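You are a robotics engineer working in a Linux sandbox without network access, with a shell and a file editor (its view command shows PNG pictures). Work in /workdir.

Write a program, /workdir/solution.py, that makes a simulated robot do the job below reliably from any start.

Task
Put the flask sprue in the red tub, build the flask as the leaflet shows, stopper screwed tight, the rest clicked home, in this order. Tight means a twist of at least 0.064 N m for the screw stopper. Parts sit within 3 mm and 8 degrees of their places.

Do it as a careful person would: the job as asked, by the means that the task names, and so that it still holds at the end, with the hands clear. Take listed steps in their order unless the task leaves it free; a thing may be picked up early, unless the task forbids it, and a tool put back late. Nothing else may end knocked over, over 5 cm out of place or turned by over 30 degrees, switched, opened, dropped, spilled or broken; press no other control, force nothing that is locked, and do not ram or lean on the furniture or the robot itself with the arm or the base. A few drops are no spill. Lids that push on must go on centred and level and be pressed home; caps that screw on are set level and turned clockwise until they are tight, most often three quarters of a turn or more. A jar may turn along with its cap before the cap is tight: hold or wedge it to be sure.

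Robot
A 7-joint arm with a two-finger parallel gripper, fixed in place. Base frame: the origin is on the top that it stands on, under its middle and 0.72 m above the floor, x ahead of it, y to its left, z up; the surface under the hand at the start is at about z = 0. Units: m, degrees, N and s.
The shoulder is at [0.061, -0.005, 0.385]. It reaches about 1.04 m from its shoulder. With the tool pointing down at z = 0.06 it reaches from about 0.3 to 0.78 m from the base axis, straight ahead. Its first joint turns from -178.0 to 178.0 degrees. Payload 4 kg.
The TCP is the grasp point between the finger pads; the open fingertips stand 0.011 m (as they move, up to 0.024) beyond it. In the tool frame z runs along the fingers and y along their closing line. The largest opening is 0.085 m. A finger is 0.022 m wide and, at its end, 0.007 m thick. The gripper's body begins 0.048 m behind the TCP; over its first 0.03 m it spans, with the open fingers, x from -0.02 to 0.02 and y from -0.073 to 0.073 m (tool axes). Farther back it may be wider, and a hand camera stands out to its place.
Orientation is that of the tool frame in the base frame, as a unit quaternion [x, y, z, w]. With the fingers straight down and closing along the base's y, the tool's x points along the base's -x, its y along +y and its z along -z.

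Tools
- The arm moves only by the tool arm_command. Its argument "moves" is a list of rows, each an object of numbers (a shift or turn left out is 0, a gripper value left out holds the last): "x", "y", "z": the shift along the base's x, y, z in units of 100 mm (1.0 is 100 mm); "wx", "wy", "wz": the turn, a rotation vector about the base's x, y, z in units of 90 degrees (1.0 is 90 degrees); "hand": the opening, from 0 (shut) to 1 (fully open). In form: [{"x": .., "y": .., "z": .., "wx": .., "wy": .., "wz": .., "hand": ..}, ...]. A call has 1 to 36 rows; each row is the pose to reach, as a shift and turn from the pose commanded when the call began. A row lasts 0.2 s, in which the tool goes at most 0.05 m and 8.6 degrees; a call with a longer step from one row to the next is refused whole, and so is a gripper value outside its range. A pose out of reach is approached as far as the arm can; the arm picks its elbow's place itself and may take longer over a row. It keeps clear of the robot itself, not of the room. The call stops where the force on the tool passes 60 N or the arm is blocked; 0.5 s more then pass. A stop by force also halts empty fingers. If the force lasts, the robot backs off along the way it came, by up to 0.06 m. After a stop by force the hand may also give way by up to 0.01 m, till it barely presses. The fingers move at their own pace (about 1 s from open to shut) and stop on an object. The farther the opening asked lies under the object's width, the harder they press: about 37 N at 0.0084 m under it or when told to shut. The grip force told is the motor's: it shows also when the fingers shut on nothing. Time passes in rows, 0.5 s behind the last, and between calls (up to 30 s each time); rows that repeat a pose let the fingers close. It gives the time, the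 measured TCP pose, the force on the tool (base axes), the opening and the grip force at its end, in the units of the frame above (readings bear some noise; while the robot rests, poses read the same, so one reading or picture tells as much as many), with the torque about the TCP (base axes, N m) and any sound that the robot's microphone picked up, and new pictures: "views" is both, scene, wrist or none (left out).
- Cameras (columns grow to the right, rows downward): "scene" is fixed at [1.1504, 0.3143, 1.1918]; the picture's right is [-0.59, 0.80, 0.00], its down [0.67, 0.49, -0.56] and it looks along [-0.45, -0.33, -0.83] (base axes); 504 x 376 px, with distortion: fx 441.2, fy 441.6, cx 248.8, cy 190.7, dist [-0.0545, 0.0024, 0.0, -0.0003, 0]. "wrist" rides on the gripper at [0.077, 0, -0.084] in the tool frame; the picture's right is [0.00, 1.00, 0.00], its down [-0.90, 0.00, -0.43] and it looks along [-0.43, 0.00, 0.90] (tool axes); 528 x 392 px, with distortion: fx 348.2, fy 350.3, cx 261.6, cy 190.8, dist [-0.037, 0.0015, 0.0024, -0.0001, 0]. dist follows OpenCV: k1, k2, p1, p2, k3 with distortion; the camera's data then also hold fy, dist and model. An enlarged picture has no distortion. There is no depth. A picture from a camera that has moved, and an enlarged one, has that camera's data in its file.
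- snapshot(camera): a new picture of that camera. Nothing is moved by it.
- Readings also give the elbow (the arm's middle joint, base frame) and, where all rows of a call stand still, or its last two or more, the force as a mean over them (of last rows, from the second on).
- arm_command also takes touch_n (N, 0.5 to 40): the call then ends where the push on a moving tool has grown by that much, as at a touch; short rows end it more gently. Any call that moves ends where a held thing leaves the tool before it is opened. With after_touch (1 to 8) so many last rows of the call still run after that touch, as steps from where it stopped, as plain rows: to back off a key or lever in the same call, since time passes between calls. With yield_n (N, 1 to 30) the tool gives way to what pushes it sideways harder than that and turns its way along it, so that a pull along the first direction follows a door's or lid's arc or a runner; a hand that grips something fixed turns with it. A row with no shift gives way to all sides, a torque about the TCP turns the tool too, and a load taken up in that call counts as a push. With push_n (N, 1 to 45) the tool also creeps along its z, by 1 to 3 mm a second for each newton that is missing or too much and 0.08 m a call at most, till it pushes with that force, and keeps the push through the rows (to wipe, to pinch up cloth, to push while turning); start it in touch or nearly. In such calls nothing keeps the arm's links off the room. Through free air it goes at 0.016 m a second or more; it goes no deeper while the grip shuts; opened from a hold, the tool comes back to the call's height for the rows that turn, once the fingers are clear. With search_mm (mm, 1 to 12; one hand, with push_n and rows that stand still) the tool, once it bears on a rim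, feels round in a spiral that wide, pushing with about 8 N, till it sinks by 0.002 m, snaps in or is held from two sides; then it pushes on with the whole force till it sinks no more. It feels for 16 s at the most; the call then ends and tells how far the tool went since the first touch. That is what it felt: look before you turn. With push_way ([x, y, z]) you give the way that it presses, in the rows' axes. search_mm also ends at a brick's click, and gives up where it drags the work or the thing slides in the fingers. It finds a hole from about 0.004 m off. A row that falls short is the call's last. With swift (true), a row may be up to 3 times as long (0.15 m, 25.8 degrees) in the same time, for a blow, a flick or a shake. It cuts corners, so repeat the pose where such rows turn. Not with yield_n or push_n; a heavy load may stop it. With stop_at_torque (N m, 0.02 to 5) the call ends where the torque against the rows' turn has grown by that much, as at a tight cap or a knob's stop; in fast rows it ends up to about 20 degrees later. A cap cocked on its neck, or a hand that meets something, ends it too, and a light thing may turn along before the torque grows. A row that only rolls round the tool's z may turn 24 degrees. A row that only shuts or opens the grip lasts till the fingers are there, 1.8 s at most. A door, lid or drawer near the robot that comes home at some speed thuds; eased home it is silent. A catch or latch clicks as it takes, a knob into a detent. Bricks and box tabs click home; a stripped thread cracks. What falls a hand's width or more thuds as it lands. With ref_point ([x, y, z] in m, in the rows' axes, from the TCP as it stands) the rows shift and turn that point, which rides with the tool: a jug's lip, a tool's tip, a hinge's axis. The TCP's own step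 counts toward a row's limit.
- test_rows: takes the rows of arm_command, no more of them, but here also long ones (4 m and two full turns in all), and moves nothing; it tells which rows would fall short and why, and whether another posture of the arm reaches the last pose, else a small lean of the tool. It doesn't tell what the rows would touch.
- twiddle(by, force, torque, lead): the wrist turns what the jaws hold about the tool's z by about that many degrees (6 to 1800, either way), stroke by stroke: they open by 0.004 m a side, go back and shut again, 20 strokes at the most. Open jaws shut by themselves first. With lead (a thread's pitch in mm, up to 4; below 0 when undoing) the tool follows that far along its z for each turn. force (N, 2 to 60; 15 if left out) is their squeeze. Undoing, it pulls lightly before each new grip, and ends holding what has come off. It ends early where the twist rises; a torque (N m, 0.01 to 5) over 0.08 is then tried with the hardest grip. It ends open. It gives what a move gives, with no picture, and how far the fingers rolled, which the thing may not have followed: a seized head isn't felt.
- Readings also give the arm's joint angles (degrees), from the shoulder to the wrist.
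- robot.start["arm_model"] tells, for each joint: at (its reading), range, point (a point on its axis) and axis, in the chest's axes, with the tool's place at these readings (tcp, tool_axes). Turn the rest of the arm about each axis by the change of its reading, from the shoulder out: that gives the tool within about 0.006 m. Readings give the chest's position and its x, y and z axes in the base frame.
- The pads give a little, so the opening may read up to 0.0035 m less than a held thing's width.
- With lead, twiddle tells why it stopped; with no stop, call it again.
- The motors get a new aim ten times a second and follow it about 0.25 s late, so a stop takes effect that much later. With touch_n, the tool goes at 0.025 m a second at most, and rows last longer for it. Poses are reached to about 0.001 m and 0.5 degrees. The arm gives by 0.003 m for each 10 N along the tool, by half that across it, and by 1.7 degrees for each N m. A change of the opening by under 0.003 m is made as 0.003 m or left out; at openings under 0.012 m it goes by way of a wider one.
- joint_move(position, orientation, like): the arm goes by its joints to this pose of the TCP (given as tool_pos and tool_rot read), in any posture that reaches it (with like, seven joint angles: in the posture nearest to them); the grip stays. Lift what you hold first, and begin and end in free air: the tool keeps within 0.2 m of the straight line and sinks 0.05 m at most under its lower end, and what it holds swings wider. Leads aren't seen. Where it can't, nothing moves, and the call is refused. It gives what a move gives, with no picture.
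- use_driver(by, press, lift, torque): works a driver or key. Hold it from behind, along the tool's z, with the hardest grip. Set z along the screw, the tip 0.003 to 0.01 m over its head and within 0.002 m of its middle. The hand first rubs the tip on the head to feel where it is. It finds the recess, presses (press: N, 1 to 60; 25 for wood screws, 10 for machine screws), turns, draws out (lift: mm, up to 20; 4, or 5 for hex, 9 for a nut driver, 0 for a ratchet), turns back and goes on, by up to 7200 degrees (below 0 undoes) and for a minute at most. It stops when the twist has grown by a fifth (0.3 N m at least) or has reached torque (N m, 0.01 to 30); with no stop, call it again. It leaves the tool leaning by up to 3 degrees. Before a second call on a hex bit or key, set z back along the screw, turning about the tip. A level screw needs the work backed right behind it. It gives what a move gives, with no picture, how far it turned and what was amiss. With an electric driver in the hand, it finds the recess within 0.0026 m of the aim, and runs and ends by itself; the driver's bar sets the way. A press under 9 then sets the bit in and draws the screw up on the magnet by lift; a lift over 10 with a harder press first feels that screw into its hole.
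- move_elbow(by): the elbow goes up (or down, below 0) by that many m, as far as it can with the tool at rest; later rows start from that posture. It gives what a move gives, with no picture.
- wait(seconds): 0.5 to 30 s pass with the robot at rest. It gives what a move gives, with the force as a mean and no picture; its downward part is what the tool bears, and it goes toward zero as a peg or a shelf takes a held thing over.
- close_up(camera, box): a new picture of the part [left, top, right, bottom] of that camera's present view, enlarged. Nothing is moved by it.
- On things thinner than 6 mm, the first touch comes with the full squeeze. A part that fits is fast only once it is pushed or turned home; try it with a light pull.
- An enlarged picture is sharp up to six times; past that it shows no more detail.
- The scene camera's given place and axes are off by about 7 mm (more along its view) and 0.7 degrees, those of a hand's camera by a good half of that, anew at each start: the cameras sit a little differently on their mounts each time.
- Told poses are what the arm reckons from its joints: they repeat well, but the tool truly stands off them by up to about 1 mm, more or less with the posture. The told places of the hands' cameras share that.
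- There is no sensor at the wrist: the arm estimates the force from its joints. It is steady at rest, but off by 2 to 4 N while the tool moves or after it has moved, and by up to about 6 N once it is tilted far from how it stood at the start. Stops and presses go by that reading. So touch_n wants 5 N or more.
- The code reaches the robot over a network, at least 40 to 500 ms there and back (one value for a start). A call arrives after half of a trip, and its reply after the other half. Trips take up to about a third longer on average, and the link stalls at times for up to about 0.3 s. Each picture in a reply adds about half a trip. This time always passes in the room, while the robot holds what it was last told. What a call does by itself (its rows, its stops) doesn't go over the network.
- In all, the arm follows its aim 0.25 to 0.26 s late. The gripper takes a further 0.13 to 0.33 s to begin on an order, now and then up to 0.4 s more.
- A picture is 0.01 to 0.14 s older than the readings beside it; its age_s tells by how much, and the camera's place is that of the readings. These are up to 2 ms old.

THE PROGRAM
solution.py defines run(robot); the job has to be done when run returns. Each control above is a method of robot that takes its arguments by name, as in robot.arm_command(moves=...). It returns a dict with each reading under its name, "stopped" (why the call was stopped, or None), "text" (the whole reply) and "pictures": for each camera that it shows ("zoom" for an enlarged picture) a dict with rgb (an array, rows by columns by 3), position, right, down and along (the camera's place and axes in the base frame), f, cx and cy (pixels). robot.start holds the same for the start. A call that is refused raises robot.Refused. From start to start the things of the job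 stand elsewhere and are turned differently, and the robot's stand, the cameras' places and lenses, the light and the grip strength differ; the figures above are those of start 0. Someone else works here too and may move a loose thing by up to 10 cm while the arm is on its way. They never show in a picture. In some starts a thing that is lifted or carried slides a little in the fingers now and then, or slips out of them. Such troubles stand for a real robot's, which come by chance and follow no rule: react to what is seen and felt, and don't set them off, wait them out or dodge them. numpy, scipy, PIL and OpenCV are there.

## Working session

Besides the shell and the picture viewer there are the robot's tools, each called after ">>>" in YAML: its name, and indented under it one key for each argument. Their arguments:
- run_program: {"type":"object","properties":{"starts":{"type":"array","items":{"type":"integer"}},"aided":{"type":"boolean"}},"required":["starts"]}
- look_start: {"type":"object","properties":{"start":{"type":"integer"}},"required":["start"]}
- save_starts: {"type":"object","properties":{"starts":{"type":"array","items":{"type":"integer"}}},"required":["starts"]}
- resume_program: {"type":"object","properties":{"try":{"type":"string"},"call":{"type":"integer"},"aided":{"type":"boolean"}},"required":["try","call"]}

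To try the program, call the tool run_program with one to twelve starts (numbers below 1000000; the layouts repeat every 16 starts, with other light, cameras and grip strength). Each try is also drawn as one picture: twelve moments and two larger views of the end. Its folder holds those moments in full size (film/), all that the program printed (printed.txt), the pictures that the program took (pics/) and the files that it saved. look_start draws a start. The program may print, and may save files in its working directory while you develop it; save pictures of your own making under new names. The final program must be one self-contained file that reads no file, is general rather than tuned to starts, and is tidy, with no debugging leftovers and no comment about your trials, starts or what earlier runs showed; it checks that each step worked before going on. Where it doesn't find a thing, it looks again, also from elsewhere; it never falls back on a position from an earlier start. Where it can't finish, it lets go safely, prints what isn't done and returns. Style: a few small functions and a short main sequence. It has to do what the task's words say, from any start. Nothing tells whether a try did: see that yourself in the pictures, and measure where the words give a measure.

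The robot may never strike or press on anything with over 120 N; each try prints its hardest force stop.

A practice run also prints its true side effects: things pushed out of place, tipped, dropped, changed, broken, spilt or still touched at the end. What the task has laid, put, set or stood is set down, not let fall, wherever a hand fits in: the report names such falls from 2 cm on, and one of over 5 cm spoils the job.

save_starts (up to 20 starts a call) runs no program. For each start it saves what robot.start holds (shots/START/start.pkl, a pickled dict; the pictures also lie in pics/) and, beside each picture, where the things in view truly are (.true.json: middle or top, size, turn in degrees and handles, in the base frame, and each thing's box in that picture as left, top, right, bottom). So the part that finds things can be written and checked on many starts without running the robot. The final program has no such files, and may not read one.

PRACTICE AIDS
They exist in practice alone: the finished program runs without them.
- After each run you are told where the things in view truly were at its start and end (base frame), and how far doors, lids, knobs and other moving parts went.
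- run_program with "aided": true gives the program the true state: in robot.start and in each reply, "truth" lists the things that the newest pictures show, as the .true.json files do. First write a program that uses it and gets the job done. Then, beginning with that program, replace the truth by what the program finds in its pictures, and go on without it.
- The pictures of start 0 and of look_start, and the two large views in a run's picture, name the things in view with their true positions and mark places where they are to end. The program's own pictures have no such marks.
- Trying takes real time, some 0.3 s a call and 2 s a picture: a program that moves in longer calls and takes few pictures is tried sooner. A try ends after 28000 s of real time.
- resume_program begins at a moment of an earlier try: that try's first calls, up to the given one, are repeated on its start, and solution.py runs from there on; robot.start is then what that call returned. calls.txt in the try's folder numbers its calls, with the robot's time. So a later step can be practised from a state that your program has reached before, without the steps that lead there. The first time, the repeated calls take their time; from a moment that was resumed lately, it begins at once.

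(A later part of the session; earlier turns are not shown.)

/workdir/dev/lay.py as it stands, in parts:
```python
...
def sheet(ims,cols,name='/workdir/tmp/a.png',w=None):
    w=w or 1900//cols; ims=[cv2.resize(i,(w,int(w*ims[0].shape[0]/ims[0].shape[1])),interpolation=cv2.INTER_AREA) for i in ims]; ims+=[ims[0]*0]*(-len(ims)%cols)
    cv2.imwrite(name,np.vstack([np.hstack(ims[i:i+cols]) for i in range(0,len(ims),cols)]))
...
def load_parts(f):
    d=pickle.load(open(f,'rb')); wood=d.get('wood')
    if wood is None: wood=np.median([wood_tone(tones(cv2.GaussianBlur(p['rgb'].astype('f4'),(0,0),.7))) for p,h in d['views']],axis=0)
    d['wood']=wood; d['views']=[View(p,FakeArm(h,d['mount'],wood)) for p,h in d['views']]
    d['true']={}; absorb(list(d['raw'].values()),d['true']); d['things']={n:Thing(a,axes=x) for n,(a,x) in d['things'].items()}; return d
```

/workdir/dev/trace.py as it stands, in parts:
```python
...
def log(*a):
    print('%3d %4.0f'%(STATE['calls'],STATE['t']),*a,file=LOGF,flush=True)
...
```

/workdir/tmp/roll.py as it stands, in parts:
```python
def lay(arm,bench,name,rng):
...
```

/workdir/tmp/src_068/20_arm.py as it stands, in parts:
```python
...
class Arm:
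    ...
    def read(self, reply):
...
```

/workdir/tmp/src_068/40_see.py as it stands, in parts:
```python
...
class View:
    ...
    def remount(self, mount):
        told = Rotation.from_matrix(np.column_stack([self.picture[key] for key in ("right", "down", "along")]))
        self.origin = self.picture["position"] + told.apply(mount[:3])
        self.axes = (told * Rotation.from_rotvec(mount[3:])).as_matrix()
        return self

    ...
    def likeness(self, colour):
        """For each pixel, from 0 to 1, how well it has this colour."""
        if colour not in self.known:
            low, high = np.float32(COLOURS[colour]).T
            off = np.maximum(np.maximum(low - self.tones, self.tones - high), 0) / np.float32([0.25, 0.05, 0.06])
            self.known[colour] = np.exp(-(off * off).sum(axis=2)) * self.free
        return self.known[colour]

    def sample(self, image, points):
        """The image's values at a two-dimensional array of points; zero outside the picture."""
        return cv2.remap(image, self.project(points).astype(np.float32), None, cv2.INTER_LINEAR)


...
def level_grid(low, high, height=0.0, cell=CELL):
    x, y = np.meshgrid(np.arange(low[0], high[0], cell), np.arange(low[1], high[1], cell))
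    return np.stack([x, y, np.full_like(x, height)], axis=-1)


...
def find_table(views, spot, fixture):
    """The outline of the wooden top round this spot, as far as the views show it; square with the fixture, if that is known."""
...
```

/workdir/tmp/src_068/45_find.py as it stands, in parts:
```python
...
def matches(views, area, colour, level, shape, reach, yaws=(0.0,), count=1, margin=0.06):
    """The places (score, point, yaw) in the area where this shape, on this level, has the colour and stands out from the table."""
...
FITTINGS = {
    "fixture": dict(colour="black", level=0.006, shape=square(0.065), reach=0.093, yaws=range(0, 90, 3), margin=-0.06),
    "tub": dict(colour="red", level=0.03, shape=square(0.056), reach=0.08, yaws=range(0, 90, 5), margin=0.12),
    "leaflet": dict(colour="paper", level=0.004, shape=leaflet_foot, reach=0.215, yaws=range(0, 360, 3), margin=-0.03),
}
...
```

```bash
cd /workdir && cat src/60_job.py; cat dev/trace.py dev/log.sh dev/tr.sh dev/ed.py build.sh
```

```text
# ---------------------------------------------------------------- the sprue

def look_round(arm, bench, thing, top, size):
    """Two close views of a standing thing from opposite sides, with the open fingers well over its top."""
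    views, swing = [], bearing(thing.at - SHOULDER)
    first = 90 if wrap(yaw_and_lean(arm.axes)[0] - swing) > 0 else -90
    for yaw in (first, -first):
        travel(arm, np.r_[thing.at[:2], top + 0.05], attitude(swing + yaw), obstacles(bench.things), 0.085)
        views.append(arm.look(np.r_[thing.at[:2], top], size))
    return views


def measure_shell(arm, bench, top):
    """Find the standing shell's axis and handle."""
    shell = bench.things["shell"]
    views = look_round(arm, bench, shell, top, 0.16)
    shell, sharp = fit(views, PARTS["shell"].section, shell, on_table(PARTS["shell"], shell, 0.012))
    yaw, clear = find_handle(views, shell)
    if sharp < PARTS["shell"].sharp or clear < 0.2:
        raise Trouble("the shell is not where it was")
    bench.things["shell"] = Thing(shell.at, yaw)


def pry_pose(shell, towards, side):
    """Fingers astride the sprue's post, leaning so that their ends bear on the shell's rim; also that point of the rim."""
    axes = attitude(towards, 25) if side > 0 else attitude(towards + 180, -25)
    rim = shell.point(0.195) + 0.019 * heading(towards)
    return rim - axes @ [0.006 * side, 0.0, 0.0244], axes, rim


def pry_sprue(arm, bench, towards, side):
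    """Grip the sprue by its post and lever it out over the shell's rim."""
    shell = bench.things["shell"]
    position, axes, rim = pry_pose(shell, towards, side)
    travel(arm, position + 0.07 * UP, axes, obstacles(bench.things), 0.022)
    locate(arm, "shell", shell, within=0.003)
    arm.move(position + 0.008 * UP, axes, step=0.005, touch_n=9)
    locate(arm, "shell", shell, within=0.003)
    arm.move(position + 0.008 * UP, axes)
    arm.grip(0.014)
    arm.rise(-0.02, step=0.002, touch_n=10)
    if not arm.stopped or abs(arm.position[2] - position[2]) > 0.005:
        raise Trouble("the fingers did not find the shell's rim")
    arm.rise(-0.003, step=0.002)
    arm.grip(0.0)
    if not arm.gripping():
        raise Trouble("the sprue's post is not between the fingers")
    arm.heard.clear()
    lever = turn(np.cross(UP, heading(towards)), 1.5)
    for _ in range(8):
        if bench.sprue == "fast":
            arm.move(rim + lever @ (arm.position - rim), lever @ arm.axes, step=0.002)
            bench.sprue = "loose" if arm.has_heard("pop") else "fast"
    if bench.sprue == "fast":
        raise Trouble("the sprue did not come loose")
    arm.holding, arm.hold = "sprue", Thing(shell.point(0.1845)).seen_from(arm.position, arm.axes)
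    arm.rise(0.03, step=0.005)


def look_at_tub(arm, bench):
    """A picture from over the tub; from other sides too if it is not where it was."""
    things = bench.things
    for yaw in (0, 75, -75, 0):
        spot = things["tub"].at
        travel(arm, spot + 0.3 * UP, attitude(bearing(spot - SHOULDER) + yaw, 5), obstacles(things), 0.085)
        view = arm.look()
        found = find_fittings([view], hull(spot + 0.01 * ROUND), ["tub"])
        things.update(found)
        if found and np.linalg.norm(things["tub"].at - spot) < 0.02:
            return view
    raise Trouble("the tub is not where it was")


def sprue_in_tub(arm, bench):
    view, tub = look_at_tub(arm, bench), bench.things["tub"]
    floor = tub.at + level_grid((-0.056, -0.056), (0.056, 0.056), 0.015, cell=0.001) @ tub.axes.T
    return (view.sample(view.tones[..., 1], floor) < -0.1).sum() > 100


def put_in_tub(arm, bench):
    """Set the held sprue down on the floor of the tub, the same way up as it is now."""
    things, held = bench.things, arm.hold.carried_to(arm.position, arm.axes)
    look_at_tub(arm, bench)
    spots = things["tub"].at + level_grid((-0.02, -0.02), (0.03, 0.03), 0.004, cell=0.02).reshape(-1, 3) @ things["tub"].axes.T
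    blocks = obstacles(things, but=["tub"])
    poses = [(spot, carrying(arm.hold, resting(PARTS["sprue"], spot, turn(UP, yaw) @ held.axes))) for spot in spots for yaw in range(0, 360, 15)]
    position, axes = max(poses, key=lambda pair: ease(pair[1], 0.03, blocks) - 0.15 * np.linalg.norm(pair[0] - things["tub"].at))[1]
    travel(arm, position + 0.07 * UP, axes, obstacles(things))
    check_grip(arm)
    arm.move(position + 0.015 * UP, axes, step=0.005, touch_n=8)
    lower(arm, -0.005)
    if underside(arm) > 0.025:
        raise Trouble("the sprue did not reach the tub's floor")
    arm.grip(0.03)
    arm.holding = None
    arm.rise(0.07, step=0.015)


def take_sprue(arm, bench):
    """Pry along the sprue's crossbar, which runs towards the handle, so that the fingertips go down beside it."""
    bench.require("shell")
    for _ in range(3):
        if bench.things["shell"].upright:
            measure_shell(arm, bench, 0.248)
            shell, blocks = bench.things["shell"], obstacles(bench.things, but=["shell"])
            free, *way = max((ease(pry_pose(shell, *way)[:2], 0.016, blocks), *way)
                             for way in itertools.product((shell.yaw, shell.yaw + 180), (1, -1)))
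            if free > ENOUGH:
                return pry_sprue(arm, bench, *way)
        stage(arm, bench, "shell")
    raise Trouble("the hand cannot get at the sprue")


def remove_sprue(arm, bench):
    """A sprue that fell and is neither on the table nor in the tub is under the shell or back in its neck."""
    if "sprue" in bench.things:
        pick_up(arm, bench, "sprue", *make_room(arm, bench, "sprue")[0][1:])
    elif bench.sprue == "fast":
        take_sprue(arm, bench)
    elif not arm.holding and not sprue_in_tub(arm, bench):
        stage(arm, bench, "shell", ["sprue"])
        take_sprue(arm, bench)
    if arm.holding:
        put_in_tub(arm, bench)
    if not sprue_in_tub(arm, bench):
        raise Trouble("the sprue is not in the tub")
    bench.sprue = "in the tub"


# ---------------------------------------------------------------- building

def measure_part(arm, bench, name):
    """Find the part that was just put on the flask; returns how far it stands over its seat."""
    part, thing = PARTS[name], bench.things[name]
    views = look_round(arm, bench, thing, thing.at[2] + part.height, 2 * part.radius + 0.03)
    thing, sharp = fit(views, part.section, thing, shifts(*(0.005 * np.eye(3))))
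    if sharp < part.sharp or thing.at[2] < part.seat - 0.004:
        bench.built.remove(name)
        del bench.things[name]
        raise Trouble(f"the {name} is not on the flask")
    bench.things[name] = Thing(thing.at, bench.things[name].yaw)
    return thing.at[2] - part.seat


def push_home(arm, part):
    """Push the part down, harder each time if it is to click and has not, then ease off."""
    for force in part.snap * np.array([1.0, 1.4, 1.8]) if part.snap else [8.0]:
        if not arm.has_heard("snap"):
            arm.push(min(float(force), 42.0), rows=8)
    arm.push(2, rows=5)


def press(arm, bench, name):
    """Press the part down with the fingertips."""
    part, thing = PARTS[name], bench.things[name]
    reach = part.height + fingertip(part.press)
    travel(arm, thing.at + (reach + 0.03) * UP, attitude(yaw_and_lean(arm.axes)[0]), obstacles(bench.things))
    arm.grip(part.press)
    arm.rise(part.seat - 0.002 + reach - arm.position[2], step=0.003, touch_n=6)
    push_home(arm, part)
    bench.things[name] = Thing(np.r_[thing.at[:2], max(arm.position[2] - reach, part.seat)], thing.yaw)
    arm.rise(0.04)


def set_on(arm, bench, name, place):
    """Lower the held part into the flask, feeling for the way in if it bears on a rim."""
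    part = PARTS[name]
    position, axes = carrying(arm.hold, place)
    above = (part.entry + 0.008 - place.at[2]) * UP
    travel(arm, position + above, axes, obstacles(bench.things))
    check_grip(arm)
    measure_hold(arm)
    position, axes = carrying(arm.hold, place)
    arm.settle(position + above, axes)
    for slid in (0.0025, 0.0025, 0.008, 0.008):
        lower(arm, part.release)
        if underside(arm) < part.release + slid or not arm.gripping():
            return
        arm.push(8, rows=3, search_mm=4)
        arm.push(2, rows=3)
        if underside(arm) > part.release + slid:
            arm.move(np.r_[position[:2], arm.position[2] + 0.002], step=0.002)
    raise Trouble(f"the {name} does not go in")


def put_on(arm, bench, name, place):
    """Bring the part to the flask and let go of it there."""
    part = PARTS[name]
    if name == "shell":
        fetch(arm, bench, name, place)
    else:
        fetch(arm, bench, name)
        place = best_turn(part, arm.hold, place.at, obstacles(bench.things, but=["fixture", *bench.built]))[1]
    set_on(arm, bench, name, place)
    if part.snap and part.release == part.seat and arm.gripping():
        push_home(arm, part)
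    let_go(arm, bench)


def add_part(arm, bench, name):
    """Put the part on the flask, press it home and see that it is. One that fell and is not on the table may be on the flask."""
    part, things = PARTS[name], bench.things
    if name not in bench.built:
        base = things["foot" if name == "shell" else bench.built[-1] if bench.built else "fixture"]
        place = Thing(np.r_[base.at[:2], part.release], bench.handle_yaw())
        arm.heard.clear()
        if name in things and np.linalg.norm((things[name].at - place.at)[:2]) > 0.004:
            put_on(arm, bench, name, place)
        things.setdefault(name, place)
        bench.built.append(name)
    for _ in range(3):
        if part.press is not None and not arm.has_heard("snap"):
            press(arm, bench, name)
        home = measure_part(arm, bench, name) < 0.002 + (name == "stopper") * (part.release - part.seat)
        if home and (arm.has_heard("snap") or not part.snap):
            return
    if not home:
        raise Trouble(f"the {name} is not home")
    print(f"The {name} is down on its seat, but no click was heard.")


def grip_flask(arm, bench, tip, width, yaw):
    """Grip the flask on its axis, with the fingertips at this height."""
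    position = np.r_[bench.things["shell"].at[:2], tip + fingertip(width)]
    axes = attitude(bearing(position - SHOULDER) + yaw)
    travel(arm, position + 0.045 * UP, axes, obstacles(bench.things), width + 0.014)
    arm.settle(position, axes)


def roll(arm, by, **options):
    arm.follow([(arm.position, turn(UP, angle) @ arm.axes) for angle in np.linspace(0, by, int(abs(by) / 2.5) + 2)[1:]], **options)


def tighten(arm, bench):
    """One stroke on the stopper, under a push that wedges the flask in its nest; true if the twist ended it early."""
    part = PARTS["stopper"]
    grip_flask(arm, bench, part.seat + 0.0125, part.width, 40)
    arm.grip(part.width - 0.009)
    arm.push(10, rows=3)
    before = yaw_and_lean(arm.axes)[0]
    roll(arm, -80, push_n=10, push_way=[0, 0, -1], stop_at_torque=0.2)
    stuck = "torque" in (arm.stopped or "") and wrap(before - yaw_and_lean(arm.axes)[0]) < 15
    arm.push(2, rows=3)
    arm.grip(part.opening)
    arm.rise(0.04)
    return stuck


def screw_stopper(arm, bench):
    """Screw the stopper down until it twice withstands far more than the twist asked, or takes the flask along."""
    part, things = PARTS["stopper"], bench.things
    add_part(arm, bench, "stopper")
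    if things["stopper"].at[2] > part.seat + 0.002:
        grip_flask(arm, bench, part.release + 0.0125, part.width, 60)
        arm.read(arm.robot.twiddle(by=660, force=15, torque=0.075, lead=3))
        arm.rise(0.03)
        things["stopper"] = Thing(np.r_[things["stopper"].at[:2], part.seat])
    measure_shell(arm, bench, part.seat + part.height)
    held = 0
    for _ in range(16):
        before, stuck = things["shell"].yaw, tighten(arm, bench)
        measure_shell(arm, bench, part.seat + part.height)
        held = held + 1 if stuck or wrap(before - things["shell"].yaw) > 4.0 else 0
        if held == 2:
            break
    if held < 2 or measure_part(arm, bench, "stopper") > 0.002:
        raise Trouble("the stopper is not tight")


def align_handle(arm, bench):
    """Turn the flask in its nest until the handle points as the leaflet shows."""
    for _ in range(4):
        measure_shell(arm, bench, PARTS["stopper"].seat + PARTS["stopper"].height)
        off = wrap(bench.handle_yaw() - bench.things["shell"].yaw)
        if abs(off) < 3.0:
            return
        grip_flask(arm, bench, 0.1945, 0.062, -off / 2)
        arm.grip(0.053)
        roll(arm, off)
        arm.grip(0.076)
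        arm.rise(0.05)
    raise Trouble("the handle does not point as the leaflet shows")


def recover(arm, bench):
    """Free the hand without dropping anything and lift it clear."""
    name = arm.holding
    if name and arm.gripping():
        arm.rise(0.04)
        place = free_place(name, arm.hold, bench.table, bench.obstacles_for(name, but=[]), [arm.position * [1, 1, 0]])
        if place:
            with contextlib.suppress(Trouble):
                return put_down(arm, bench, place)
    if arm.holding and arm.gripping():
        lower(arm, -0.012)
    arm.holding = None
    arm.grip(min(arm.opening + 0.008, 0.085))
    arm.rise(0.05)


def attempt(step, arm, bench, *arguments):
    """Do the step; after a mishap, free the hand, look over the table and try again."""
    for left in (4, 3, 2, 1, 0):
        try:
            if (left < 4 or not bench.surveyed) and not arm.holding:
                survey(arm, bench)
            return step(arm, bench, *arguments)
        except Exception:
            if not (left and arm.holding == "sprue" and arm.gripping()):
                recover(arm, bench)
            if not left:
                raise


def run(robot):
    arm, bench = Arm(robot), Bench(robot)
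    try:
        draw_in(arm, bench)
        attempt(remove_sprue, arm, bench)
        for name in ORDER:
            if name == "liner":
                attempt(clear_fixture, arm, bench)
            if name == "stopper":
                attempt(screw_stopper, arm, bench)
                attempt(align_handle, arm, bench)
            else:
                attempt(add_part, arm, bench, name)
    except Exception as trouble:
        print(f"Not finished: {trouble}. Not built in: {', '.join(bench.loose()) or 'nothing'}.")
    arm.rise(0.08)


import pickle, time, traceback, functools
NAMES={'flask foot':'foot','liner cushion':'cushion','steel liner':'liner','rubber collar':'collar','tea strainer':'strainer','small flask shell':'shell','neck gasket':'gasket','screw stopper':'stopper','stopper spring':'spring','pouring button':'button','inner cup':'inner cup','flask cup':'cup','red tub':'tub','leaflet':'leaflet','flask sprue':'sprue'}
RAW={}; STATE={'n':0,'t':0,'calls':0,'arm':None,'bench':None,'pic':0}; LOGF=open('log.txt','w')
def log(*a):
    print('%3d %4.0f'%(STATE['calls'],STATE['t']),*a,file=LOGF,flush=True)
def mm(v): return '('+' '.join('%.1f'%(x*1e3) for x in np.ravel(v))+')'
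def fmt(v):
    if isinstance(v,Thing): return mm(v.at)+'y%.0f'%v.yaw+('t%.1f'%np.degrees(np.arccos(min(1,v.axes[2,2]))) if v.axes[2,2]<0.9999 else '')
    if isinstance(v,(float,np.floating)): return '%.4g'%v
    if isinstance(v,(tuple,list)): return '['+', '.join(fmt(x) for x in v[:4])+']'
    if isinstance(v,(str,int,np.integer,np.bool_)) or v is None: return str(v)
    return ''
def true(name):
    if name=='stopper' and 'shell' in RAW and 'stopper' in STATE['bench'].built: return true1(name)+' shell y%s'%RAW['shell']['yaw']
    return true1(name)
def true1(name):
    t=RAW.get(name)
    if not t or 'centre' not in t: return ''
    c=np.array(t['centre'],float)
    if name in PARTS and t['tilt']<45: c=c-UP*PARTS[name].height/2-(0.0175*heading(t['yaw']) if name=='shell' else 0)
    return 'TRUE%s y%s t%s'%(mm(c),t['yaw'],t['tilt'])
def slide(call,r):
    arm=STATE['arm']; n=arm.holding if arm else None
    if 'tool_pos' not in r or not r.get('truth'): return
    t=next((t for t in r['truth'] if NAMES[t['name']]==n),None)
    if not n: STATE['in']=None
    if not t: return
    ax=Rotation.from_quat(r['tool_rot']).as_matrix(); c=(np.array(t['centre'])-r['tool_pos'])@ax; old=STATE.get('in')
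    if old and old[0]==n and np.linalg.norm(c-old[1])>0.002: log('   ~SLIDE',n,call,'by(tool)',mm(c-old[1]),'by(base)',mm(ax@(c-old[1])),'tilt',old[2],t['tilt'],'z%.0f'%(t['centre'][2]*1e3),'w%.1f sq%.0f'%(r['grip_width']*1e3,r['finger_force']))
    if not old or old[0]!=n or np.linalg.norm(c-old[1])>0.002: STATE['in']=(n,c,t['tilt'])
class Spy:
    def __init__(s,robot): s._r=robot; s.start=robot.start; s.Refused=robot.Refused; s.note(robot.start)
    def note(s,r):
        for t in r.get('truth') or []: RAW[NAMES[t['name']]]=t
        STATE['t']=r.get('t',STATE['t'])
    def __getattr__(s,name):
        def call(**kw):
            STATE['calls']+=1
            try: r=getattr(s._r,name)(**kw)
            except s.Refused as e: STATE['calls']-=1; log('   REFUSED',name,str(e)[:40],np.round(STATE['arm'].joints).astype(int),np.round(kw.get('like',0)).astype(int),mm(kw.get('position',0))); raise
            s.note(r); slide(name,r)
            if name not in('close_up','snapshot'):
                odd=[l[:130] for l in r['text'].split('\n') if not l.startswith(('t:','tool_','wrist_f','torque','grip_w','finger_f','joint','elbow','chest','mean f'))]
                if STATE['arm'] and STATE['arm'].holding and 'finger_force' in r and r['finger_force']<8 and r['grip_width']>STATE['arm'].asked+0.002 and r['grip_width']<PARTS.get(STATE['arm'].holding,PARTS['foot']).width+0.005: log('   ~SLACK',STATE['arm'].holding,r['finger_force'])
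                odd=['touch' if 'as much as was asked' in l else l for l in odd]
                opts={k:v for k,v in kw.items() if k in('push_n','search_mm','by','stop_at_torque')}
                if odd or (opts and set(opts)!={'push_n'}) or opts.get('push_n',0)>10: log('     ',name[:3],opts or '',mm(r['tool_pos']),'F',r['wrist_force'],'w%.1f'%(r['grip_width']*1e3),*odd)
            return r
        return call
def traced(name,what=None):
    f=globals()[name]
    @functools.wraps(f)
    def g(*a,**k):
        arm=STATE['arm']; held=arm.holding if arm else None
        if what=='head': log(name,*[fmt(x) for x in a if fmt(x)])
        try: r=f(*a,**k)
        except Trouble as e:
            if not getattr(e,'told',0): log('!! TROUBLE in',name,':',e,'w%.1f sq%.0f'%(arm.opening*1e3,arm.squeeze)); e.told=1
            raise
        if what!='head':
            n=next((x for x in a if isinstance(x,str)),what or held)
            log('  ',name,*[fmt(x) for x in a if fmt(x)],'->',fmt(r),'|',fmt(STATE['bench'].things.get(n)) if name in('measure_part','measure_shell','let_go','put_down','look_for','measure_perch') else '',fmt(arm.hold.carried_to(arm.position,arm.axes))+' w%.1f sq%.0f'%(arm.opening*1e3,arm.squeeze) if arm.holding else '',true(n))
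        return r
    globals()[name]=g
_fit=fit
def fit(views,section,thing,freedoms):
    r=_fit(views,section,thing,freedoms)
    if not STATE.get('quiet'):
        STATE['pic']+=1; n=next(k for k,p in PARTS.items() if p.section is section)
        log('      fit#%d'%STATE['pic'],n,'moved',mm(r[0].at-thing.at),'sharp %.2f'%r[1])
        pickle.dump(dict(views=[(v.picture,v.hand,v.mountv) for v in views],name=n,before=(thing.at,thing.axes),after=(r[0].at,r[0].axes),freedoms=freedoms,true=RAW.get(n)),open('fit%03d.pkl'%STATE['pic'],'wb'))
    return r
_look=Arm.look
def look(self,*a,**k):
    v=_look(self,*a,**k); v.hand=(self.position,self.axes,self.opening); v.mountv=self.mount; return v
Arm.look=look
_si=sightings; _en=enter
def sightings(views,area,name,fallen,expected=()):
    STATE['quiet']=1; r=_si(views,area,name,fallen,expected); STATE['quiet']=0
    if STATE.get('views') is not views or STATE.get('nv')!=len(views): STATE.update(views=views,nv=len(views),area=area,names=[],fallen=[],old={n:(t.at,t.axes) for n,t in STATE['bench'].things.items()},fresh=1)
    STATE['names'].append(name); STATE['fallen']+=[name]*bool(fallen); return r
def enter(seen,things,*a):
    r=_en(seen,things,*a); views=STATE['views']; names=STATE['names']
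    if STATE.pop('fresh',0):
        STATE['n']+=1
        pickle.dump(dict(views=[(v.picture,v.hand) for v in views],mount=STATE['arm'].mount,wood=STATE['arm'].wood,table=STATE['area'],raw=RAW,names=names,things=STATE['old'],fallen=STATE['fallen']),open('parts%d.pkl'%STATE['n'],'wb'))
        log('   found#%d'%STATE['n'],len(views),'views;',' '.join(n+(fmt(things[n])+'s%.2f'%r[n] if n in r else ' MISSING') for n in names if len(views)==1 or n not in r or n=='shell' or r[n]<0.8 or not things[n].upright or (n in RAW and np.hypot(*(things[n].at-RAW[n]['centre'])[:2])>0.003)))
    elif r: log('   next:',' '.join(n+fmt(things[n])+'s%.2f'%r[n] for n in r))
    return r
_rec=recover
def recover(*a):
    import sys
    if sys.exc_info()[0] not in (None,Trouble): log('!! TROUBLE unexpected',traceback.format_exc()[-900:])
    return _rec(*a)
_cal=calibrate
def calibrate(arm,f):
    r=_cal(arm,f); log('   calibrated',fmt(f),'->',fmt(r),'%.1f'%r.yaw,mm(arm.mount)); return r
def dump(tag):
    b,a=STATE['bench'],STATE['arm']
    log('STATE',tag,repr(dict(things={n:(t.at.round(5).tolist(),t.axes.round(5).tolist()) for n,t in b.things.items()},built=b.built,table=b.table.round(3).tolist() if b.table is not None else None,mount=a.mount.round(6).tolist(),wood=a.wood.round(4).tolist(),extra={k:v for k,v in vars(b).items() if isinstance(v,(bool,set,str,float))})))
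_ai=Arm.__init__; _bi=Bench.__init__
def ai(s,robot):
    if 'wrist' not in robot.start.get('pictures',{}): robot.start['pictures']={'wrist':robot.snapshot(camera='wrist')['pictures']['wrist'],'scene':robot.snapshot(camera='scene')['pictures']['scene']}
    _ai(s,robot); STATE['arm']=s
def bi(s,robot): _bi(s,robot); STATE['bench']=s
Arm.__init__=ai; Bench.__init__=bi
for n in ('survey','stage','add_part','remove_sprue','pry_sprue','put_in_tub','screw_stopper','pick_up','recover','align_handle'):
    if n in globals(): traced(n,'head')
for n,w in (('locate',None),('look_for',None),('measure_perch',None),('measure_hold',None),('measure_droop',None),('put_down',None),('let_go',None),('measure_part',None),('measure_shell','shell'),('press',None),('set_on',None),('find_handle','shell'),('tighten','stopper'),('sprue_in_tub','sprue')):
    if n in globals(): traced(n,w)
for n in ('add_part','remove_sprue'):
    def wrapd(f):
        def g(*a): dump(fmt(a[-1])); return f(*a)
        return g
    globals()[n]=wrapd(globals()[n])
def restore(robot,d):
    arm,bench=Arm(robot),Bench(robot); arm.mount=np.array(d['mount']); arm.wood=np.array(d['wood']) if 'wood' in d else None; bench.built=d['built']; bench.table=np.float32(d['table'])
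    bench.things.update({n:Thing(a,axes=np.array(x)) for n,(a,x) in d['things'].items()}); vars(bench).update(d['extra']); return arm,bench
_run=run
def run(robot):
    try: (RESUME if 'RESUME' in globals() else _run)(Spy(robot))
    except Exception as e: log('' if isinstance(e,Trouble) else traceback.format_exc()[-1500:]); print(traceback.format_exc().strip().split('\n')[-1])
    log('END')
#!/bin/bash
# usage: log.sh [start] ; newest run of that start
d=$(ls -d /workdir/runs/*_start${1:-*} | tail -1); grep -v ' STATE ' $d/log.txt | cut -c1-${W:-220}
#!/bin/bash
for d in /workdir/runs/$1; do echo "== $(basename $d) $(grep CHAOS $d/log.txt | sed 's/ \+/ /g' | tr '\n' ';')"; grep -E 'TROUBLE|Traceback|Error' $d/log.txt | grep -v chaos | sed 's/!! TROUBLE in //; s/ \+/ /g' | cut -c1-110 | awk '{k=$3 $6 $7 $8; if (c[k]++<1) print}'; done
def sub(p,*pairs):
    p='/workdir/src/'+p; s=open(p).read()
    for a,b in pairs:
        assert s.count(a)==1,(p,a,s.count(a)); s=s.replace(a,b)
    open(p,'w').write(s)
def cut(p,a,b,new):
    p='/workdir/src/'+p; s=open(p).read(); i=s.index(a); j=s.index(b,i) if b else len(s); open(p,'w').write(s[:i]+new+s[j:])
#!/bin/bash
# usage: build.sh [extra files appended]
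cd /workdir; cat src/*.py "$@" > solution.py; python -c "import ast;ast.parse(open('solution.py').read())"
```

```bash
cd /workdir && head -30 runs/069_start0/log.txt | cut -c1-200; ls runs/069_start0/pics | head -60; grep -n "close_up" runs/069_start0/calls.txt | head -40; cat dev/lay.py
```

```text
  2    4 survey
119  243    calibrated (597.9 -143.5 0.0)y87 -> (600.0 -139.8 0.0)y90 90.3 (-1.8 0.6 3.4 -0.6 -3.5 1.4)
135  273    found#1 10 views; shell(311.9 -154.1 48.0)y-25t90.0s1.18
135  273 FORCED shell {'rolls': (40,)}
135  273 stage shell
135  273 stage inner cup [inner cup, shell]
135  273 pick_up inner cup 15 -10
139  303       fit#1 inner cup moved (-0.7 1.3 0.0) sharp 0.41
139  303    locate inner cup (527.8 -236.1 0.0)y0 -> (527.1 -234.8 0.0)y0 |   TRUE(527.0 -236.0 0.0) y42.0 t0
143  309       fit#2 inner cup moved (0.4 0.2 0.0) sharp 0.38
143  309    locate inner cup (527.1 -234.8 0.0)y0 -> (527.4 -234.6 0.0)y0 |   TRUE(527.0 -236.0 0.0) y42.0 t0
150  325       arm  (570.7 19.4 26.6) F [-0.2, 1.6, 0.1] w50.0 touch
152  329    let_go -> None | (569.2 19.8 0.0)y-30  TRUE(569.0 20.0 0.0) y12.0 t0
156  335    found#2 1 views; inner cup(569.5 20.2 0.0)y-30s1.46
157  335    found#3 1 views; inner cup(569.1 19.9 0.0)y61s1.89
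157  335    look_for inner cup -> None | (569.1 19.9 0.0)y61  TRUE(569.0 20.0 0.0) y12.0 t0
157  335    put_down (570.0 20.0 0.0)y-30 -> None | (569.1 19.9 0.0)y61  TRUE(569.0 20.0 0.0) y12.0 t0
157  335 pick_up shell -101 80
161  347       fit#3 shell moved (-0.7 12.0 0.0) sharp 0.06
161  347 !! TROUBLE in locate : the shell is not where it was w66.1 sq0
161  347 FAILED forced ('shell',) the shell is not where it was
161  347 recover
163  350 END
000_scene.json
000_scene.png
000_wrist.json
000_wrist.png
012_zoom.json
012_zoom.png
021_zoom.json
021_zoom.png
027_zoom.json
027_zoom.png
034_zoom.json
034_zoom.png
039_zoom.json
039_zoom.png
044_zoom.json
044_zoom.png
049_zoom.json
049_zoom.png
054_zoom.json
054_zoom.png
061_zoom.json
061_zoom.png
068_zoom.json
068_zoom.png
072_zoom.json
072_zoom.png
078_zoom.json
078_zoom.png
083_zoom.json
083_zoom.png
087_zoom.json
087_zoom.png
094_zoom.json
094_zoom.png
100_zoom.json
100_zoom.png
105_zoom.json
105_zoom.png
110_zoom.json
110_zoom.png
115_zoom.json
115_zoom.png
119_zoom.json
119_zoom.png
125_zoom.json
125_zoom.png
131_zoom.json
131_zoom.png
136_zoom.json
136_zoom.png
140_zoom.json
140_zoom.png
145_zoom.json
145_zoom.png
149_zoom.json
149_zoom.png
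154_zoom.json
154_zoom.png
158_zoom.json
158_zoom.png
9:9 23.1 s close_up
16:16 36.2 s close_up
20:20 42.1 s close_up
25:25 54.5 s close_up
29:29 60.1 s close_up
33:33 69.3 s close_up
37:37 78.4 s close_up
41:41 83.9 s close_up
46:46 95.4 s close_up
51:51 107.9 s close_up
55:55 113.5 s close_up
59:59 122.7 s close_up
63:63 131.9 s close_up
67:67 137.4 s close_up
72:72 148.8 s close_up
77:77 161.2 s close_up
81:81 166.7 s close_up
85:85 175.7 s close_up
89:89 184.7 s close_up
93:93 190.2 s close_up
98:98 201.5 s close_up
103:103 213.9 s close_up
107:107 219.7 s close_up
111:111 229.0 s close_up
115:115 238.1 s close_up
119:119 243.5 s close_up
123:123 254.0 s close_up
127:127 261.2 s close_up
131:131 266.9 s close_up
135:135 273.9 s close_up
139:139 303.6 s close_up
143:143 309.5 s close_up
156:156 335.5 s close_up
157:157 338.1 s close_up
161:161 347.1 s close_up
import pickle,json,glob,sys
exec(open('/workdir/src/00_head.py').read()); exec(open('/workdir/src/10_geom.py').read()); exec(open('/workdir/src/30_plan.py').read()); exec(open('/workdir/dev/aided.py').read())
FIX={0:(.600,-.140),1:(.594,-.131),2:(.489,.257),3:(.49,.275),4:(.603,-.147),5:(.331,-.107),6:(.594,-.142),7:(.6,-.148),8:(.603,-.133),9:(.351,-.505),10:(.597,-.153),11:(.337,-.532),12:(.394,.465),13:(.600,-.140),14:(.601,.252),15:(.58,-.144)}
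def layout(k):
    things={}
    for f in sorted(glob.glob(f'/workdir/shots/{k}/pics/*.true.json')):
        j=json.load(open(f)); absorb(j if isinstance(j,list) else j['things'],things)
    things['fixture']=Thing(np.r_[FIX[k],0.0],0); return things
def start(k): return pickle.load(open(f'/workdir/shots/{k}/start.pkl','rb'))
class FakeArm:
    def __init__(s,hand,mount=np.zeros(6),wood=None): s.position,s.axes,s.opening=hand; s.mount=mount; s.wood=wood
def surveys():
    for f in sorted(glob.glob('/workdir/runs/*/survey.pkl')):
        d=pickle.load(open(f,'rb')); k=int(f.split('start')[1].split('/')[0]); th={}; absorb(list(d['raw'].values()),th); th['fixture']=Thing(np.r_[FIX[k%16],0.0],0)
        yield k,[View(p,FakeArm(h)) for p,h in d['views']],d['table'],th
exec(open('/workdir/src/40_see.py').read())
def overlay(view,section,thing,scale=2,mask=True):
    im=cv2.resize(view.rgb[:,:,::-1].astype('u1'),None,fx=scale,fy=scale,interpolation=cv2.INTER_CUBIC)
    P=outline(section,(view.origin-thing.at)@thing.axes)[0]@thing.axes.T+thing.at
    for u,v in view.project(P): cv2.circle(im,(int(((u+.5)*scale-.5)*8),int(((v+.5)*scale-.5)*8)),8,(255,0,255),-1,cv2.LINE_AA,3)
    if mask:
        cs,_=cv2.findContours(cv2.resize((view.free<.5).astype('u1'),None,fx=scale,fy=scale),cv2.RETR_LIST,cv2.CHAIN_APPROX_SIMPLE); cv2.drawContours(im,cs,-1,(0,255,0),1)
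    return im
def sheet(ims,cols,name='/workdir/tmp/a.png',w=None):
    w=w or 1900//cols; ims=[cv2.resize(i,(w,int(w*ims[0].shape[0]/ims[0].shape[1])),interpolation=cv2.INTER_AREA) for i in ims]; ims+=[ims[0]*0]*(-len(ims)%cols)
    cv2.imwrite(name,np.vstack([np.hstack(ims[i:i+cols]) for i in range(0,len(ims),cols)]))
exec(open('/workdir/src/45_find.py').read())
def plan_view(th,table=None,title='',extra=(),S=420):
    im=np.full((int(1.9*S),int(1.5*S),3),255,np.uint8); px=lambda p:(int((p[0]+.3)*S),int((.95-p[1])*S))
    if table is not None: cv2.fillPoly(im,[np.array([px(p) for p in table.reshape(-1,2)])],(179,222,245))
    for c in STAND: cv2.circle(im,px(c),int(c[2]*S),(150,150,150),-1)
    for n,t in th.items():
        if n=='sprue': continue
        for c in columns(n,t): cv2.circle(im,px(c),max(1,int(c[2]*S)),{'leaflet':(220,220,220),'tub':(0,0,255),'fixture':(0,0,0),'shell':(200,200,0)}.get(n,(255,80,80)),-1)
    for n,t in th.items(): cv2.putText(im,n,px(t.at),0,.4,(0,110,0),1,cv2.LINE_AA)
    for r in (.32,.66): cv2.circle(im,px((.06,0)),int(r*S),(100,100,100),1)
    for p in extra: cv2.circle(im,px(p),3,(255,0,255),-1)
    cv2.putText(im,title,(10,30),0,1,(0,0,0),2); return im
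def load_fit(run,n):
    d=pickle.load(open(glob.glob(f'/workdir/runs/{run:03d}_start*' if isinstance(run,int) else f'/workdir/runs/{run}')[0]+'/fit%03d.pkl'%n,'rb'))
    d['views']=[View(p,FakeArm(h,m)) for p,h,m in d['views']]
    for k in('before','after'): d[k]=Thing(d[k][0],axes=d[k][1])
    return d
def raw2(v): return cv2.resize(v.rgb[:,:,::-1].astype('u1'),None,fx=2,fy=2,interpolation=cv2.INTER_CUBIC)
def load_parts(f):
    d=pickle.load(open(f,'rb')); wood=d.get('wood')
    if wood is None: wood=np.median([wood_tone(tones(cv2.GaussianBlur(p['rgb'].astype('f4'),(0,0),.7))) for p,h in d['views']],axis=0)
    d['wood']=wood; d['views']=[View(p,FakeArm(h,d['mount'],wood)) for p,h in d['views']]
    d['true']={}; absorb(list(d['raw'].values()),d['true']); d['things']={n:Thing(a,axes=x) for n,(a,x) in d['things'].items()}; return d
```

```bash
cd /workdir && python - <<'E'
exec(open('dev/lay.py').read())
ims=[cv2.imread(f'runs/069_start0/pics/{n:03d}_zoom.png') for n in (27,34,39,44,49,54,61,68,72,78,83,87,94,100,105,110,115,119)]
sheet(ims,6)
E
```

```text
(no output)
```

View /workdir/tmp/a.png

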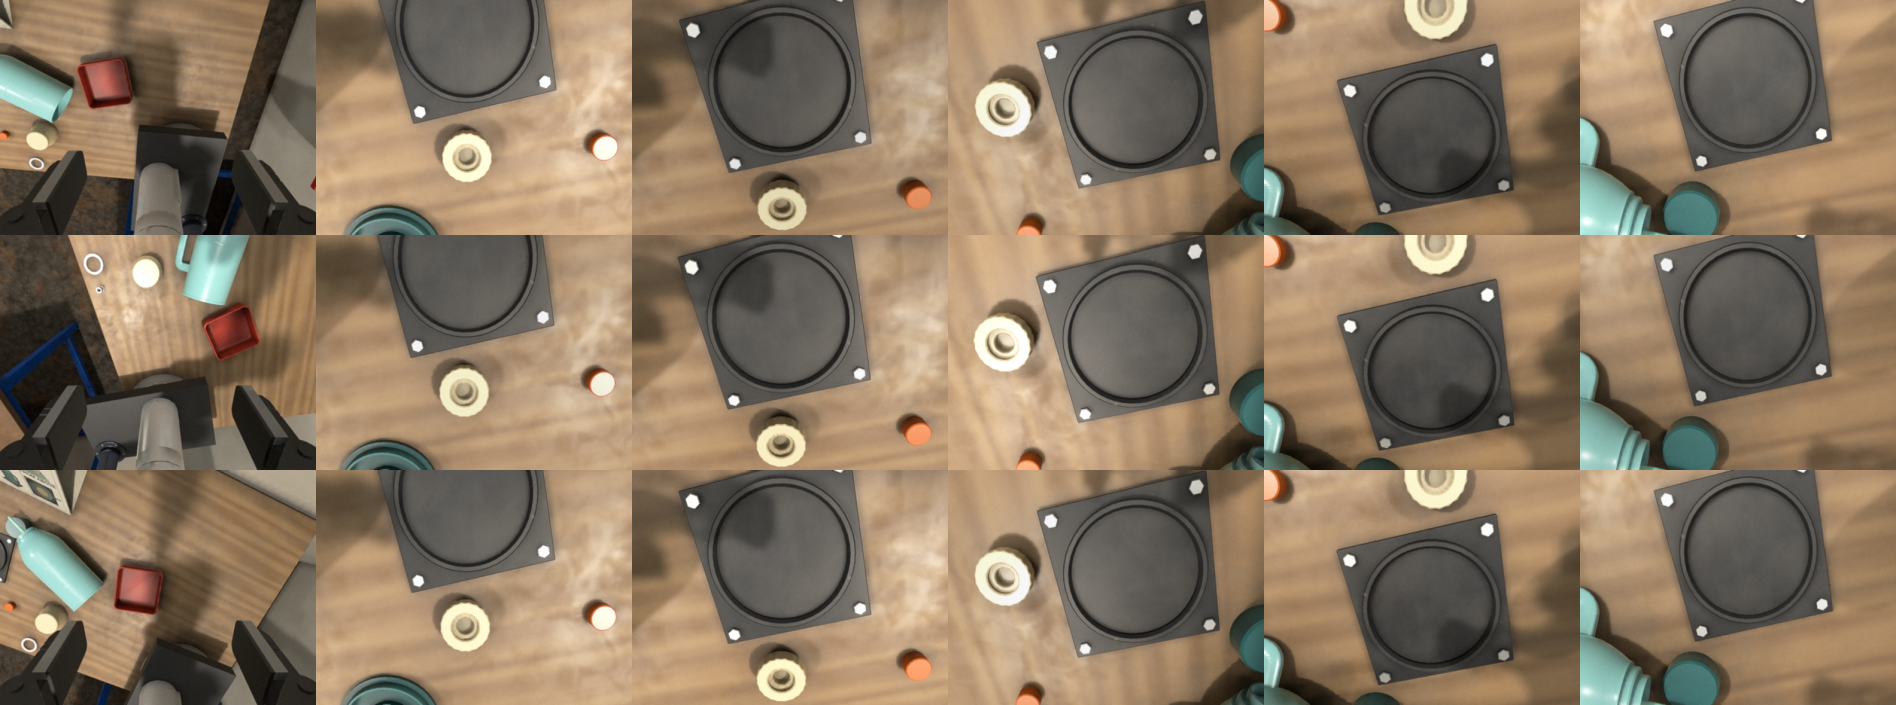

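```bash
cd /workdir && cat > tmp/fx.py <<'E'
exec(open('dev/lay.py').read())
import os
for f in sorted(glob.glob('runs/06[4-9]_start*/parts1.pkl')):
    d=load_parts(f); k=int(f.split('start')[1].split('/')[0])
    if 'fixture' not in d['things']: continue
    fx=d['things']['fixture']; out=[]
    for n in (3,4,5,6,7,8,10):
        views=[v.remount(np.zeros(6)) for v in d['views'][:n]]
        table=find_table(views[:-1],fx.at,None)
        m=matches(views,table,**FITTINGS['fixture'])
        out.append('%.2f/%3.0f'%(m[0][0],1e3*np.linalg.norm(m[0][1]-fx.at)) if m else '   -    ')
    call=[l.split()[0] for l in open(os.path.dirname(f)+'/log.txt') if 'calibrated' in l][0]
    print(f[5:-11].ljust(14),k%16,call,*out,flush=True)
E
timeout 560 python tmp/fx.py
```

```text
064_start80    0 37 0.90/  4 0.89/  4 0.89/  4 0.89/  4 0.89/  4 0.89/  4 0.89/  4
064_start81    1 34 0.90/  2 0.90/  2 0.90/  2 0.90/  2 0.89/  2 0.89/  2 0.89/  2
064_start82    2 34 0.89/  0 0.89/  2 0.89/  2 0.88/  2 0.88/  2 0.89/  2 0.89/  2
064_start83    3 108 0.54/ 22 0.54/ 22 0.54/ 21 0.91/  7 0.90/  7 0.90/  7 0.90/  7
064_start85    5 63 0.52/ 20 0.84/  4 0.82/  6 0.82/  6 0.83/  6 0.83/  6 0.83/  6
064_start87    7 142 0.52/ 31 0.52/ 31 0.52/ 31 0.52/ 31 0.54/ 29 0.88/  6 0.86/  4
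064_start88    8 157 0.51/ 26 0.52/ 26 0.52/ 26 0.52/ 26 0.52/ 26 0.52/ 26 0.91/  2
064_start89    9 176 0.55/ 26 0.56/ 26 0.56/ 26 0.56/ 26 0.54/ 24 0.91/  2 0.90/  2
064_start92    12 40 0.71/ 12 0.79/  6 0.80/  8 0.80/ 10 0.81/ 10 0.81/ 10 0.80/ 10
064_start93    13 44 0.83/  9 0.89/  9 0.85/  7 0.86/  6 0.86/  6 0.85/  6 0.86/  7
064_start94    14 36 0.88/  3 0.88/  3 0.88/  2 0.88/  2 0.88/  4 0.88/  4 0.88/  4
064_start95    15 51 0.49/ 20 0.49/ 20 0.48/ 20 0.51/ 24 0.86/  4 0.83/  3 0.82/  3
065_start11    11 116 0.56/ 24 0.56/ 24 0.51/ 21 0.85/  4 0.85/  6 0.85/  4 0.85/  4
065_start13    13 35 0.83/  3 0.89/  4 0.88/  6 0.88/  6 0.87/  4 0.87/  6 0.87/  6
065_start19    3 46 0.55/ 24 0.90/  4 0.90/  4 0.89/  6 0.89/  6 0.89/  6 0.89/  6
065_start22    6 34 0.91/  4 0.90/  3 0.90/  3 0.89/  2 0.89/  2 0.89/  3 0.87/  2
065_start27    11 37 0.87/  3 0.86/  3 0.86/  3 0.86/  3 0.86/  3 0.86/  3 0.85/  3
065_start29    13 37 0.54/ 32 0.87/  7 0.86/  6 0.87/  6 0.87/  6 0.87/  6 0.87/  6
065_start3     3 34 0.91/  2 0.91/  3 0.91/  3 0.91/  2 0.91/  2 0.91/  3 0.91/  3
065_start6     6 70 0.51/ 22 0.82/  6 0.90/  6 0.89/  8 0.88/  8 0.88/  8 0.88/  8
066_start100   4 37 0.71/  8 0.68/  8 0.69/  6 0.68/  6 0.68/  6 0.69/  6 0.67/  6
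066_start101   5 64 0.52/ 22 0.50/ 24 0.85/  3 0.83/  3 0.82/  3 0.82/  3 0.82/  3
066_start102   6 37 0.90/  6 0.89/  6 0.89/  6 0.89/  6 0.89/  6 0.89/  6 0.89/  6
066_start103   7 35 0.85/ 10 0.89/  7 0.86/  4 0.87/  4 0.87/  4 0.87/  4 0.87/  4
066_start104   8 40 0.86/  4 0.87/  3 0.87/  2 0.86/  3 0.85/  3 0.85/  3 0.84/  4
066_start105   9 35 0.92/  4 0.91/  4 0.90/  4 0.90/  4 0.90/  4 0.90/  4 0.89/  4
066_start106   10 41 0.84/  4 0.90/  6 0.90/  4 0.90/  4 0.90/  4 0.90/  4 0.90/  4
066_start107   11 37 0.86/  4 0.86/  4 0.86/  4 0.86/  4 0.86/  4 0.85/  4 0.85/  4
066_start108   12 44 0.44/ 31 0.46/ 30 0.81/  3 0.81/  2 0.81/  2 0.81/  2 0.82/  2
066_start109   13 35 0.88/  3 0.88/  3 0.88/  3 0.87/  3 0.87/  3 0.87/  3 0.87/  3
066_start110   14 61 0.52/ 22 0.74/  6 0.89/  4 0.88/  4 0.86/  4 0.86/  4 0.87/  4
066_start111   15 37 0.90/  2 0.89/  2 0.89/  2 0.88/  2 0.87/  2 0.88/  2 0.87/  2
067_start11    11 176 0.54/ 27 0.54/ 27 0.54/ 27 0.54/ 27 0.50/ 29 0.51/ 21 0.86/  4
067_start13    13 35 0.83/  3 0.88/  4 0.88/  6 0.88/  6 0.87/  4 0.87/  6 0.87/  6
067_start3     3 34 0.91/  3 0.91/  3 0.91/  3 0.91/  3 0.91/  3 0.91/  3 0.91/  3
067_start6     6 72 0.51/ 22 0.82/  6 0.90/  6 0.89/  8 0.88/  8 0.88/  8 0.88/  8
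068_start112   0 241 0.50/ 26 0.50/ 26 0.50/ 26 0.50/ 26 0.50/ 26 0.50/ 26 0.50/ 26
068_start113   1 288 0.53/ 24 0.53/ 24 0.53/ 24 0.53/ 24 0.53/ 24 0.53/ 24 0.53/ 24
068_start114   2 34 0.90/  3 0.89/  3 0.88/  3 0.87/  2 0.87/  2 0.88/  2 0.88/  2
068_start115   3 62 0.50/ 34 0.54/ 28 0.90/  3 0.90/  2 0.89/  2 0.89/  2 0.88/  2
068_start116   4 37 0.70/  2 0.66/  0 0.66/  0 0.68/  2 0.67/  0 0.67/  0 0.66/  0
068_start117   5 36 0.84/  2 0.82/  2 0.83/  2 0.82/  2 0.82/  2 0.82/  2 0.82/  4
068_start118   6 40 0.90/  0 0.90/  2 0.90/  2 0.90/  2 0.90/  2 0.90/  2 0.90/  2
068_start119   7 37 0.86/  3 0.91/  2 0.91/  2 0.90/  2 0.90/  2 0.90/  2 0.90/  2
068_start120   8 84 0.53/ 27 0.53/ 27 0.52/ 34 0.54/ 23 0.91/  8 0.90/  8 0.89/  9
068_start121   9 46 0.92/  6 0.91/  6 0.89/  6 0.89/  6 0.89/  6 0.89/  6 0.88/  6
068_start122   10 103 0.53/ 26 0.53/ 26 0.53/ 26 0.82/  2 0.82/  2 0.84/  2 0.86/  4
068_start123   11 276 0.49/ 30 0.49/ 29 0.49/ 29 0.49/ 29 0.49/ 29 0.49/ 29 0.49/ 28
069_start0     0 119 0.84/  4 0.84/  4 0.84/  4 0.87/  4 0.88/  4 0.87/  4 0.88/  4
069_start1     1 140 0.52/ 26 0.52/ 26 0.52/ 26 0.54/ 24 0.91/  2 0.90/  3 0.89/  3
069_start10    10 43 0.92/  6 0.91/  6 0.91/  6 0.91/  6 0.91/  6 0.91/  6 0.90/  6
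069_start14    14 47 0.52/ 35 0.89/ 10 0.88/ 10 0.88/ 10 0.88/ 10 0.88/ 10 0.88/ 10
069_start15    15 100 0.50/ 33 0.50/ 33 0.50/ 33 0.51/ 31 0.86/  6 0.88/  3 0.85/  2
069_start2     2 34 0.91/  3 0.90/  3 0.90/  3 0.90/  3 0.90/  3 0.90/  3 0.90/  3
069_start4     4 36 0.71/  4 0.71/  4 0.71/  4 0.71/  4 0.71/  4 0.71/  4 0.69/  4
069_start5     5 39 0.84/  4 0.82/  4 0.81/  4 0.81/  4 0.82/  4 0.82/  4 0.82/  4
069_start7     7 35 0.92/  4 0.91/  4 0.90/  4 0.90/  4 0.90/  4 0.90/  4 0.90/  4
069_start8     8 35 0.89/  6 0.91/  4 0.91/  6 0.90/  6 0.90/  6 0.90/  4 0.90/  6
```

```bash
cd /workdir && cat > tmp/fx2.py <<'E'
exec(open('dev/lay.py').read())
ims=[]
for r in ('068_start112','068_start113','068_start123','064_start88','066_start108'):
    d=load_parts(f'runs/{r}/parts1.pkl'); fx=d['things']['fixture']
    grid=level_grid(fx.at-0.15,fx.at+0.15,0.006)
    vs=sorted(d['views'][:10],key=lambda v:-v.sample(v.free,grid)[40:110,40:110].sum())[:2]
    for v in vs:
        ims+=[v.sample(v.rgb,grid)[:,:,::-1].astype('u1'),cv2.cvtColor((255*v.sample(v.likeness('black'),grid)).astype('u1'),cv2.COLOR_GRAY2BGR)]
        t=v.sample(v.tones,grid)[60:90,60:90].reshape(-1,3); print(r,d['views'].index(v),np.percentile(t,[10,50,90],axis=0).T.round(2).tolist(),v.origin.round(2))
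sheet(ims,8,w=200)
E
python tmp/fx2.py
```

```text
068_start112 0 [[-0.93, -0.61, -0.5], [-0.17, -0.16, -0.15], [0.19, 0.2, 0.21]] [ 0.49 -0.09  0.52]
068_start112 1 [[-0.59, -0.55, -0.51], [-0.16, -0.16, -0.15], [0.19, 0.2, 0.2]] [ 0.33 -0.3   0.52]
068_start113 4 [[-0.86, -0.7, -0.5], [-0.17, -0.16, -0.15], [0.17, 0.19, 0.2]] [ 0.5  -0.05  0.52]
068_start113 0 [[-0.56, -0.51, -0.45], [-0.17, -0.16, -0.15], [0.17, 0.19, 0.2]] [ 0.48 -0.14  0.52]
068_start123 3 [[-0.85, -0.66, -0.46], [-0.17, -0.16, -0.15], [0.18, 0.19, 0.21]] [ 0.32 -0.35  0.52]
068_start123 0 [[-0.58, -0.53, -0.48], [-0.16, -0.16, -0.15], [0.19, 0.2, 0.2]] [ 0.24 -0.4   0.52]
064_start88 8 [[-0.65, -0.6, -0.53], [-0.17, -0.16, -0.15], [0.19, 0.2, 0.21]] [ 0.6  -0.    0.53]
064_start88 9 [[-0.51, -0.46, -0.41], [-0.17, -0.16, -0.15], [0.19, 0.2, 0.21]] [ 0.59 -0.11  0.52]
066_start108 3 [[-0.81, -0.73, -0.62], [-0.17, -0.16, -0.15], [0.19, 0.2, 0.21]] [0.23 0.52 0.53]
066_start108 4 [[-0.34, -0.29, -0.22], [-0.16, -0.16, -0.15], [0.19, 0.2, 0.21]] [0.45 0.53 0.53]
```

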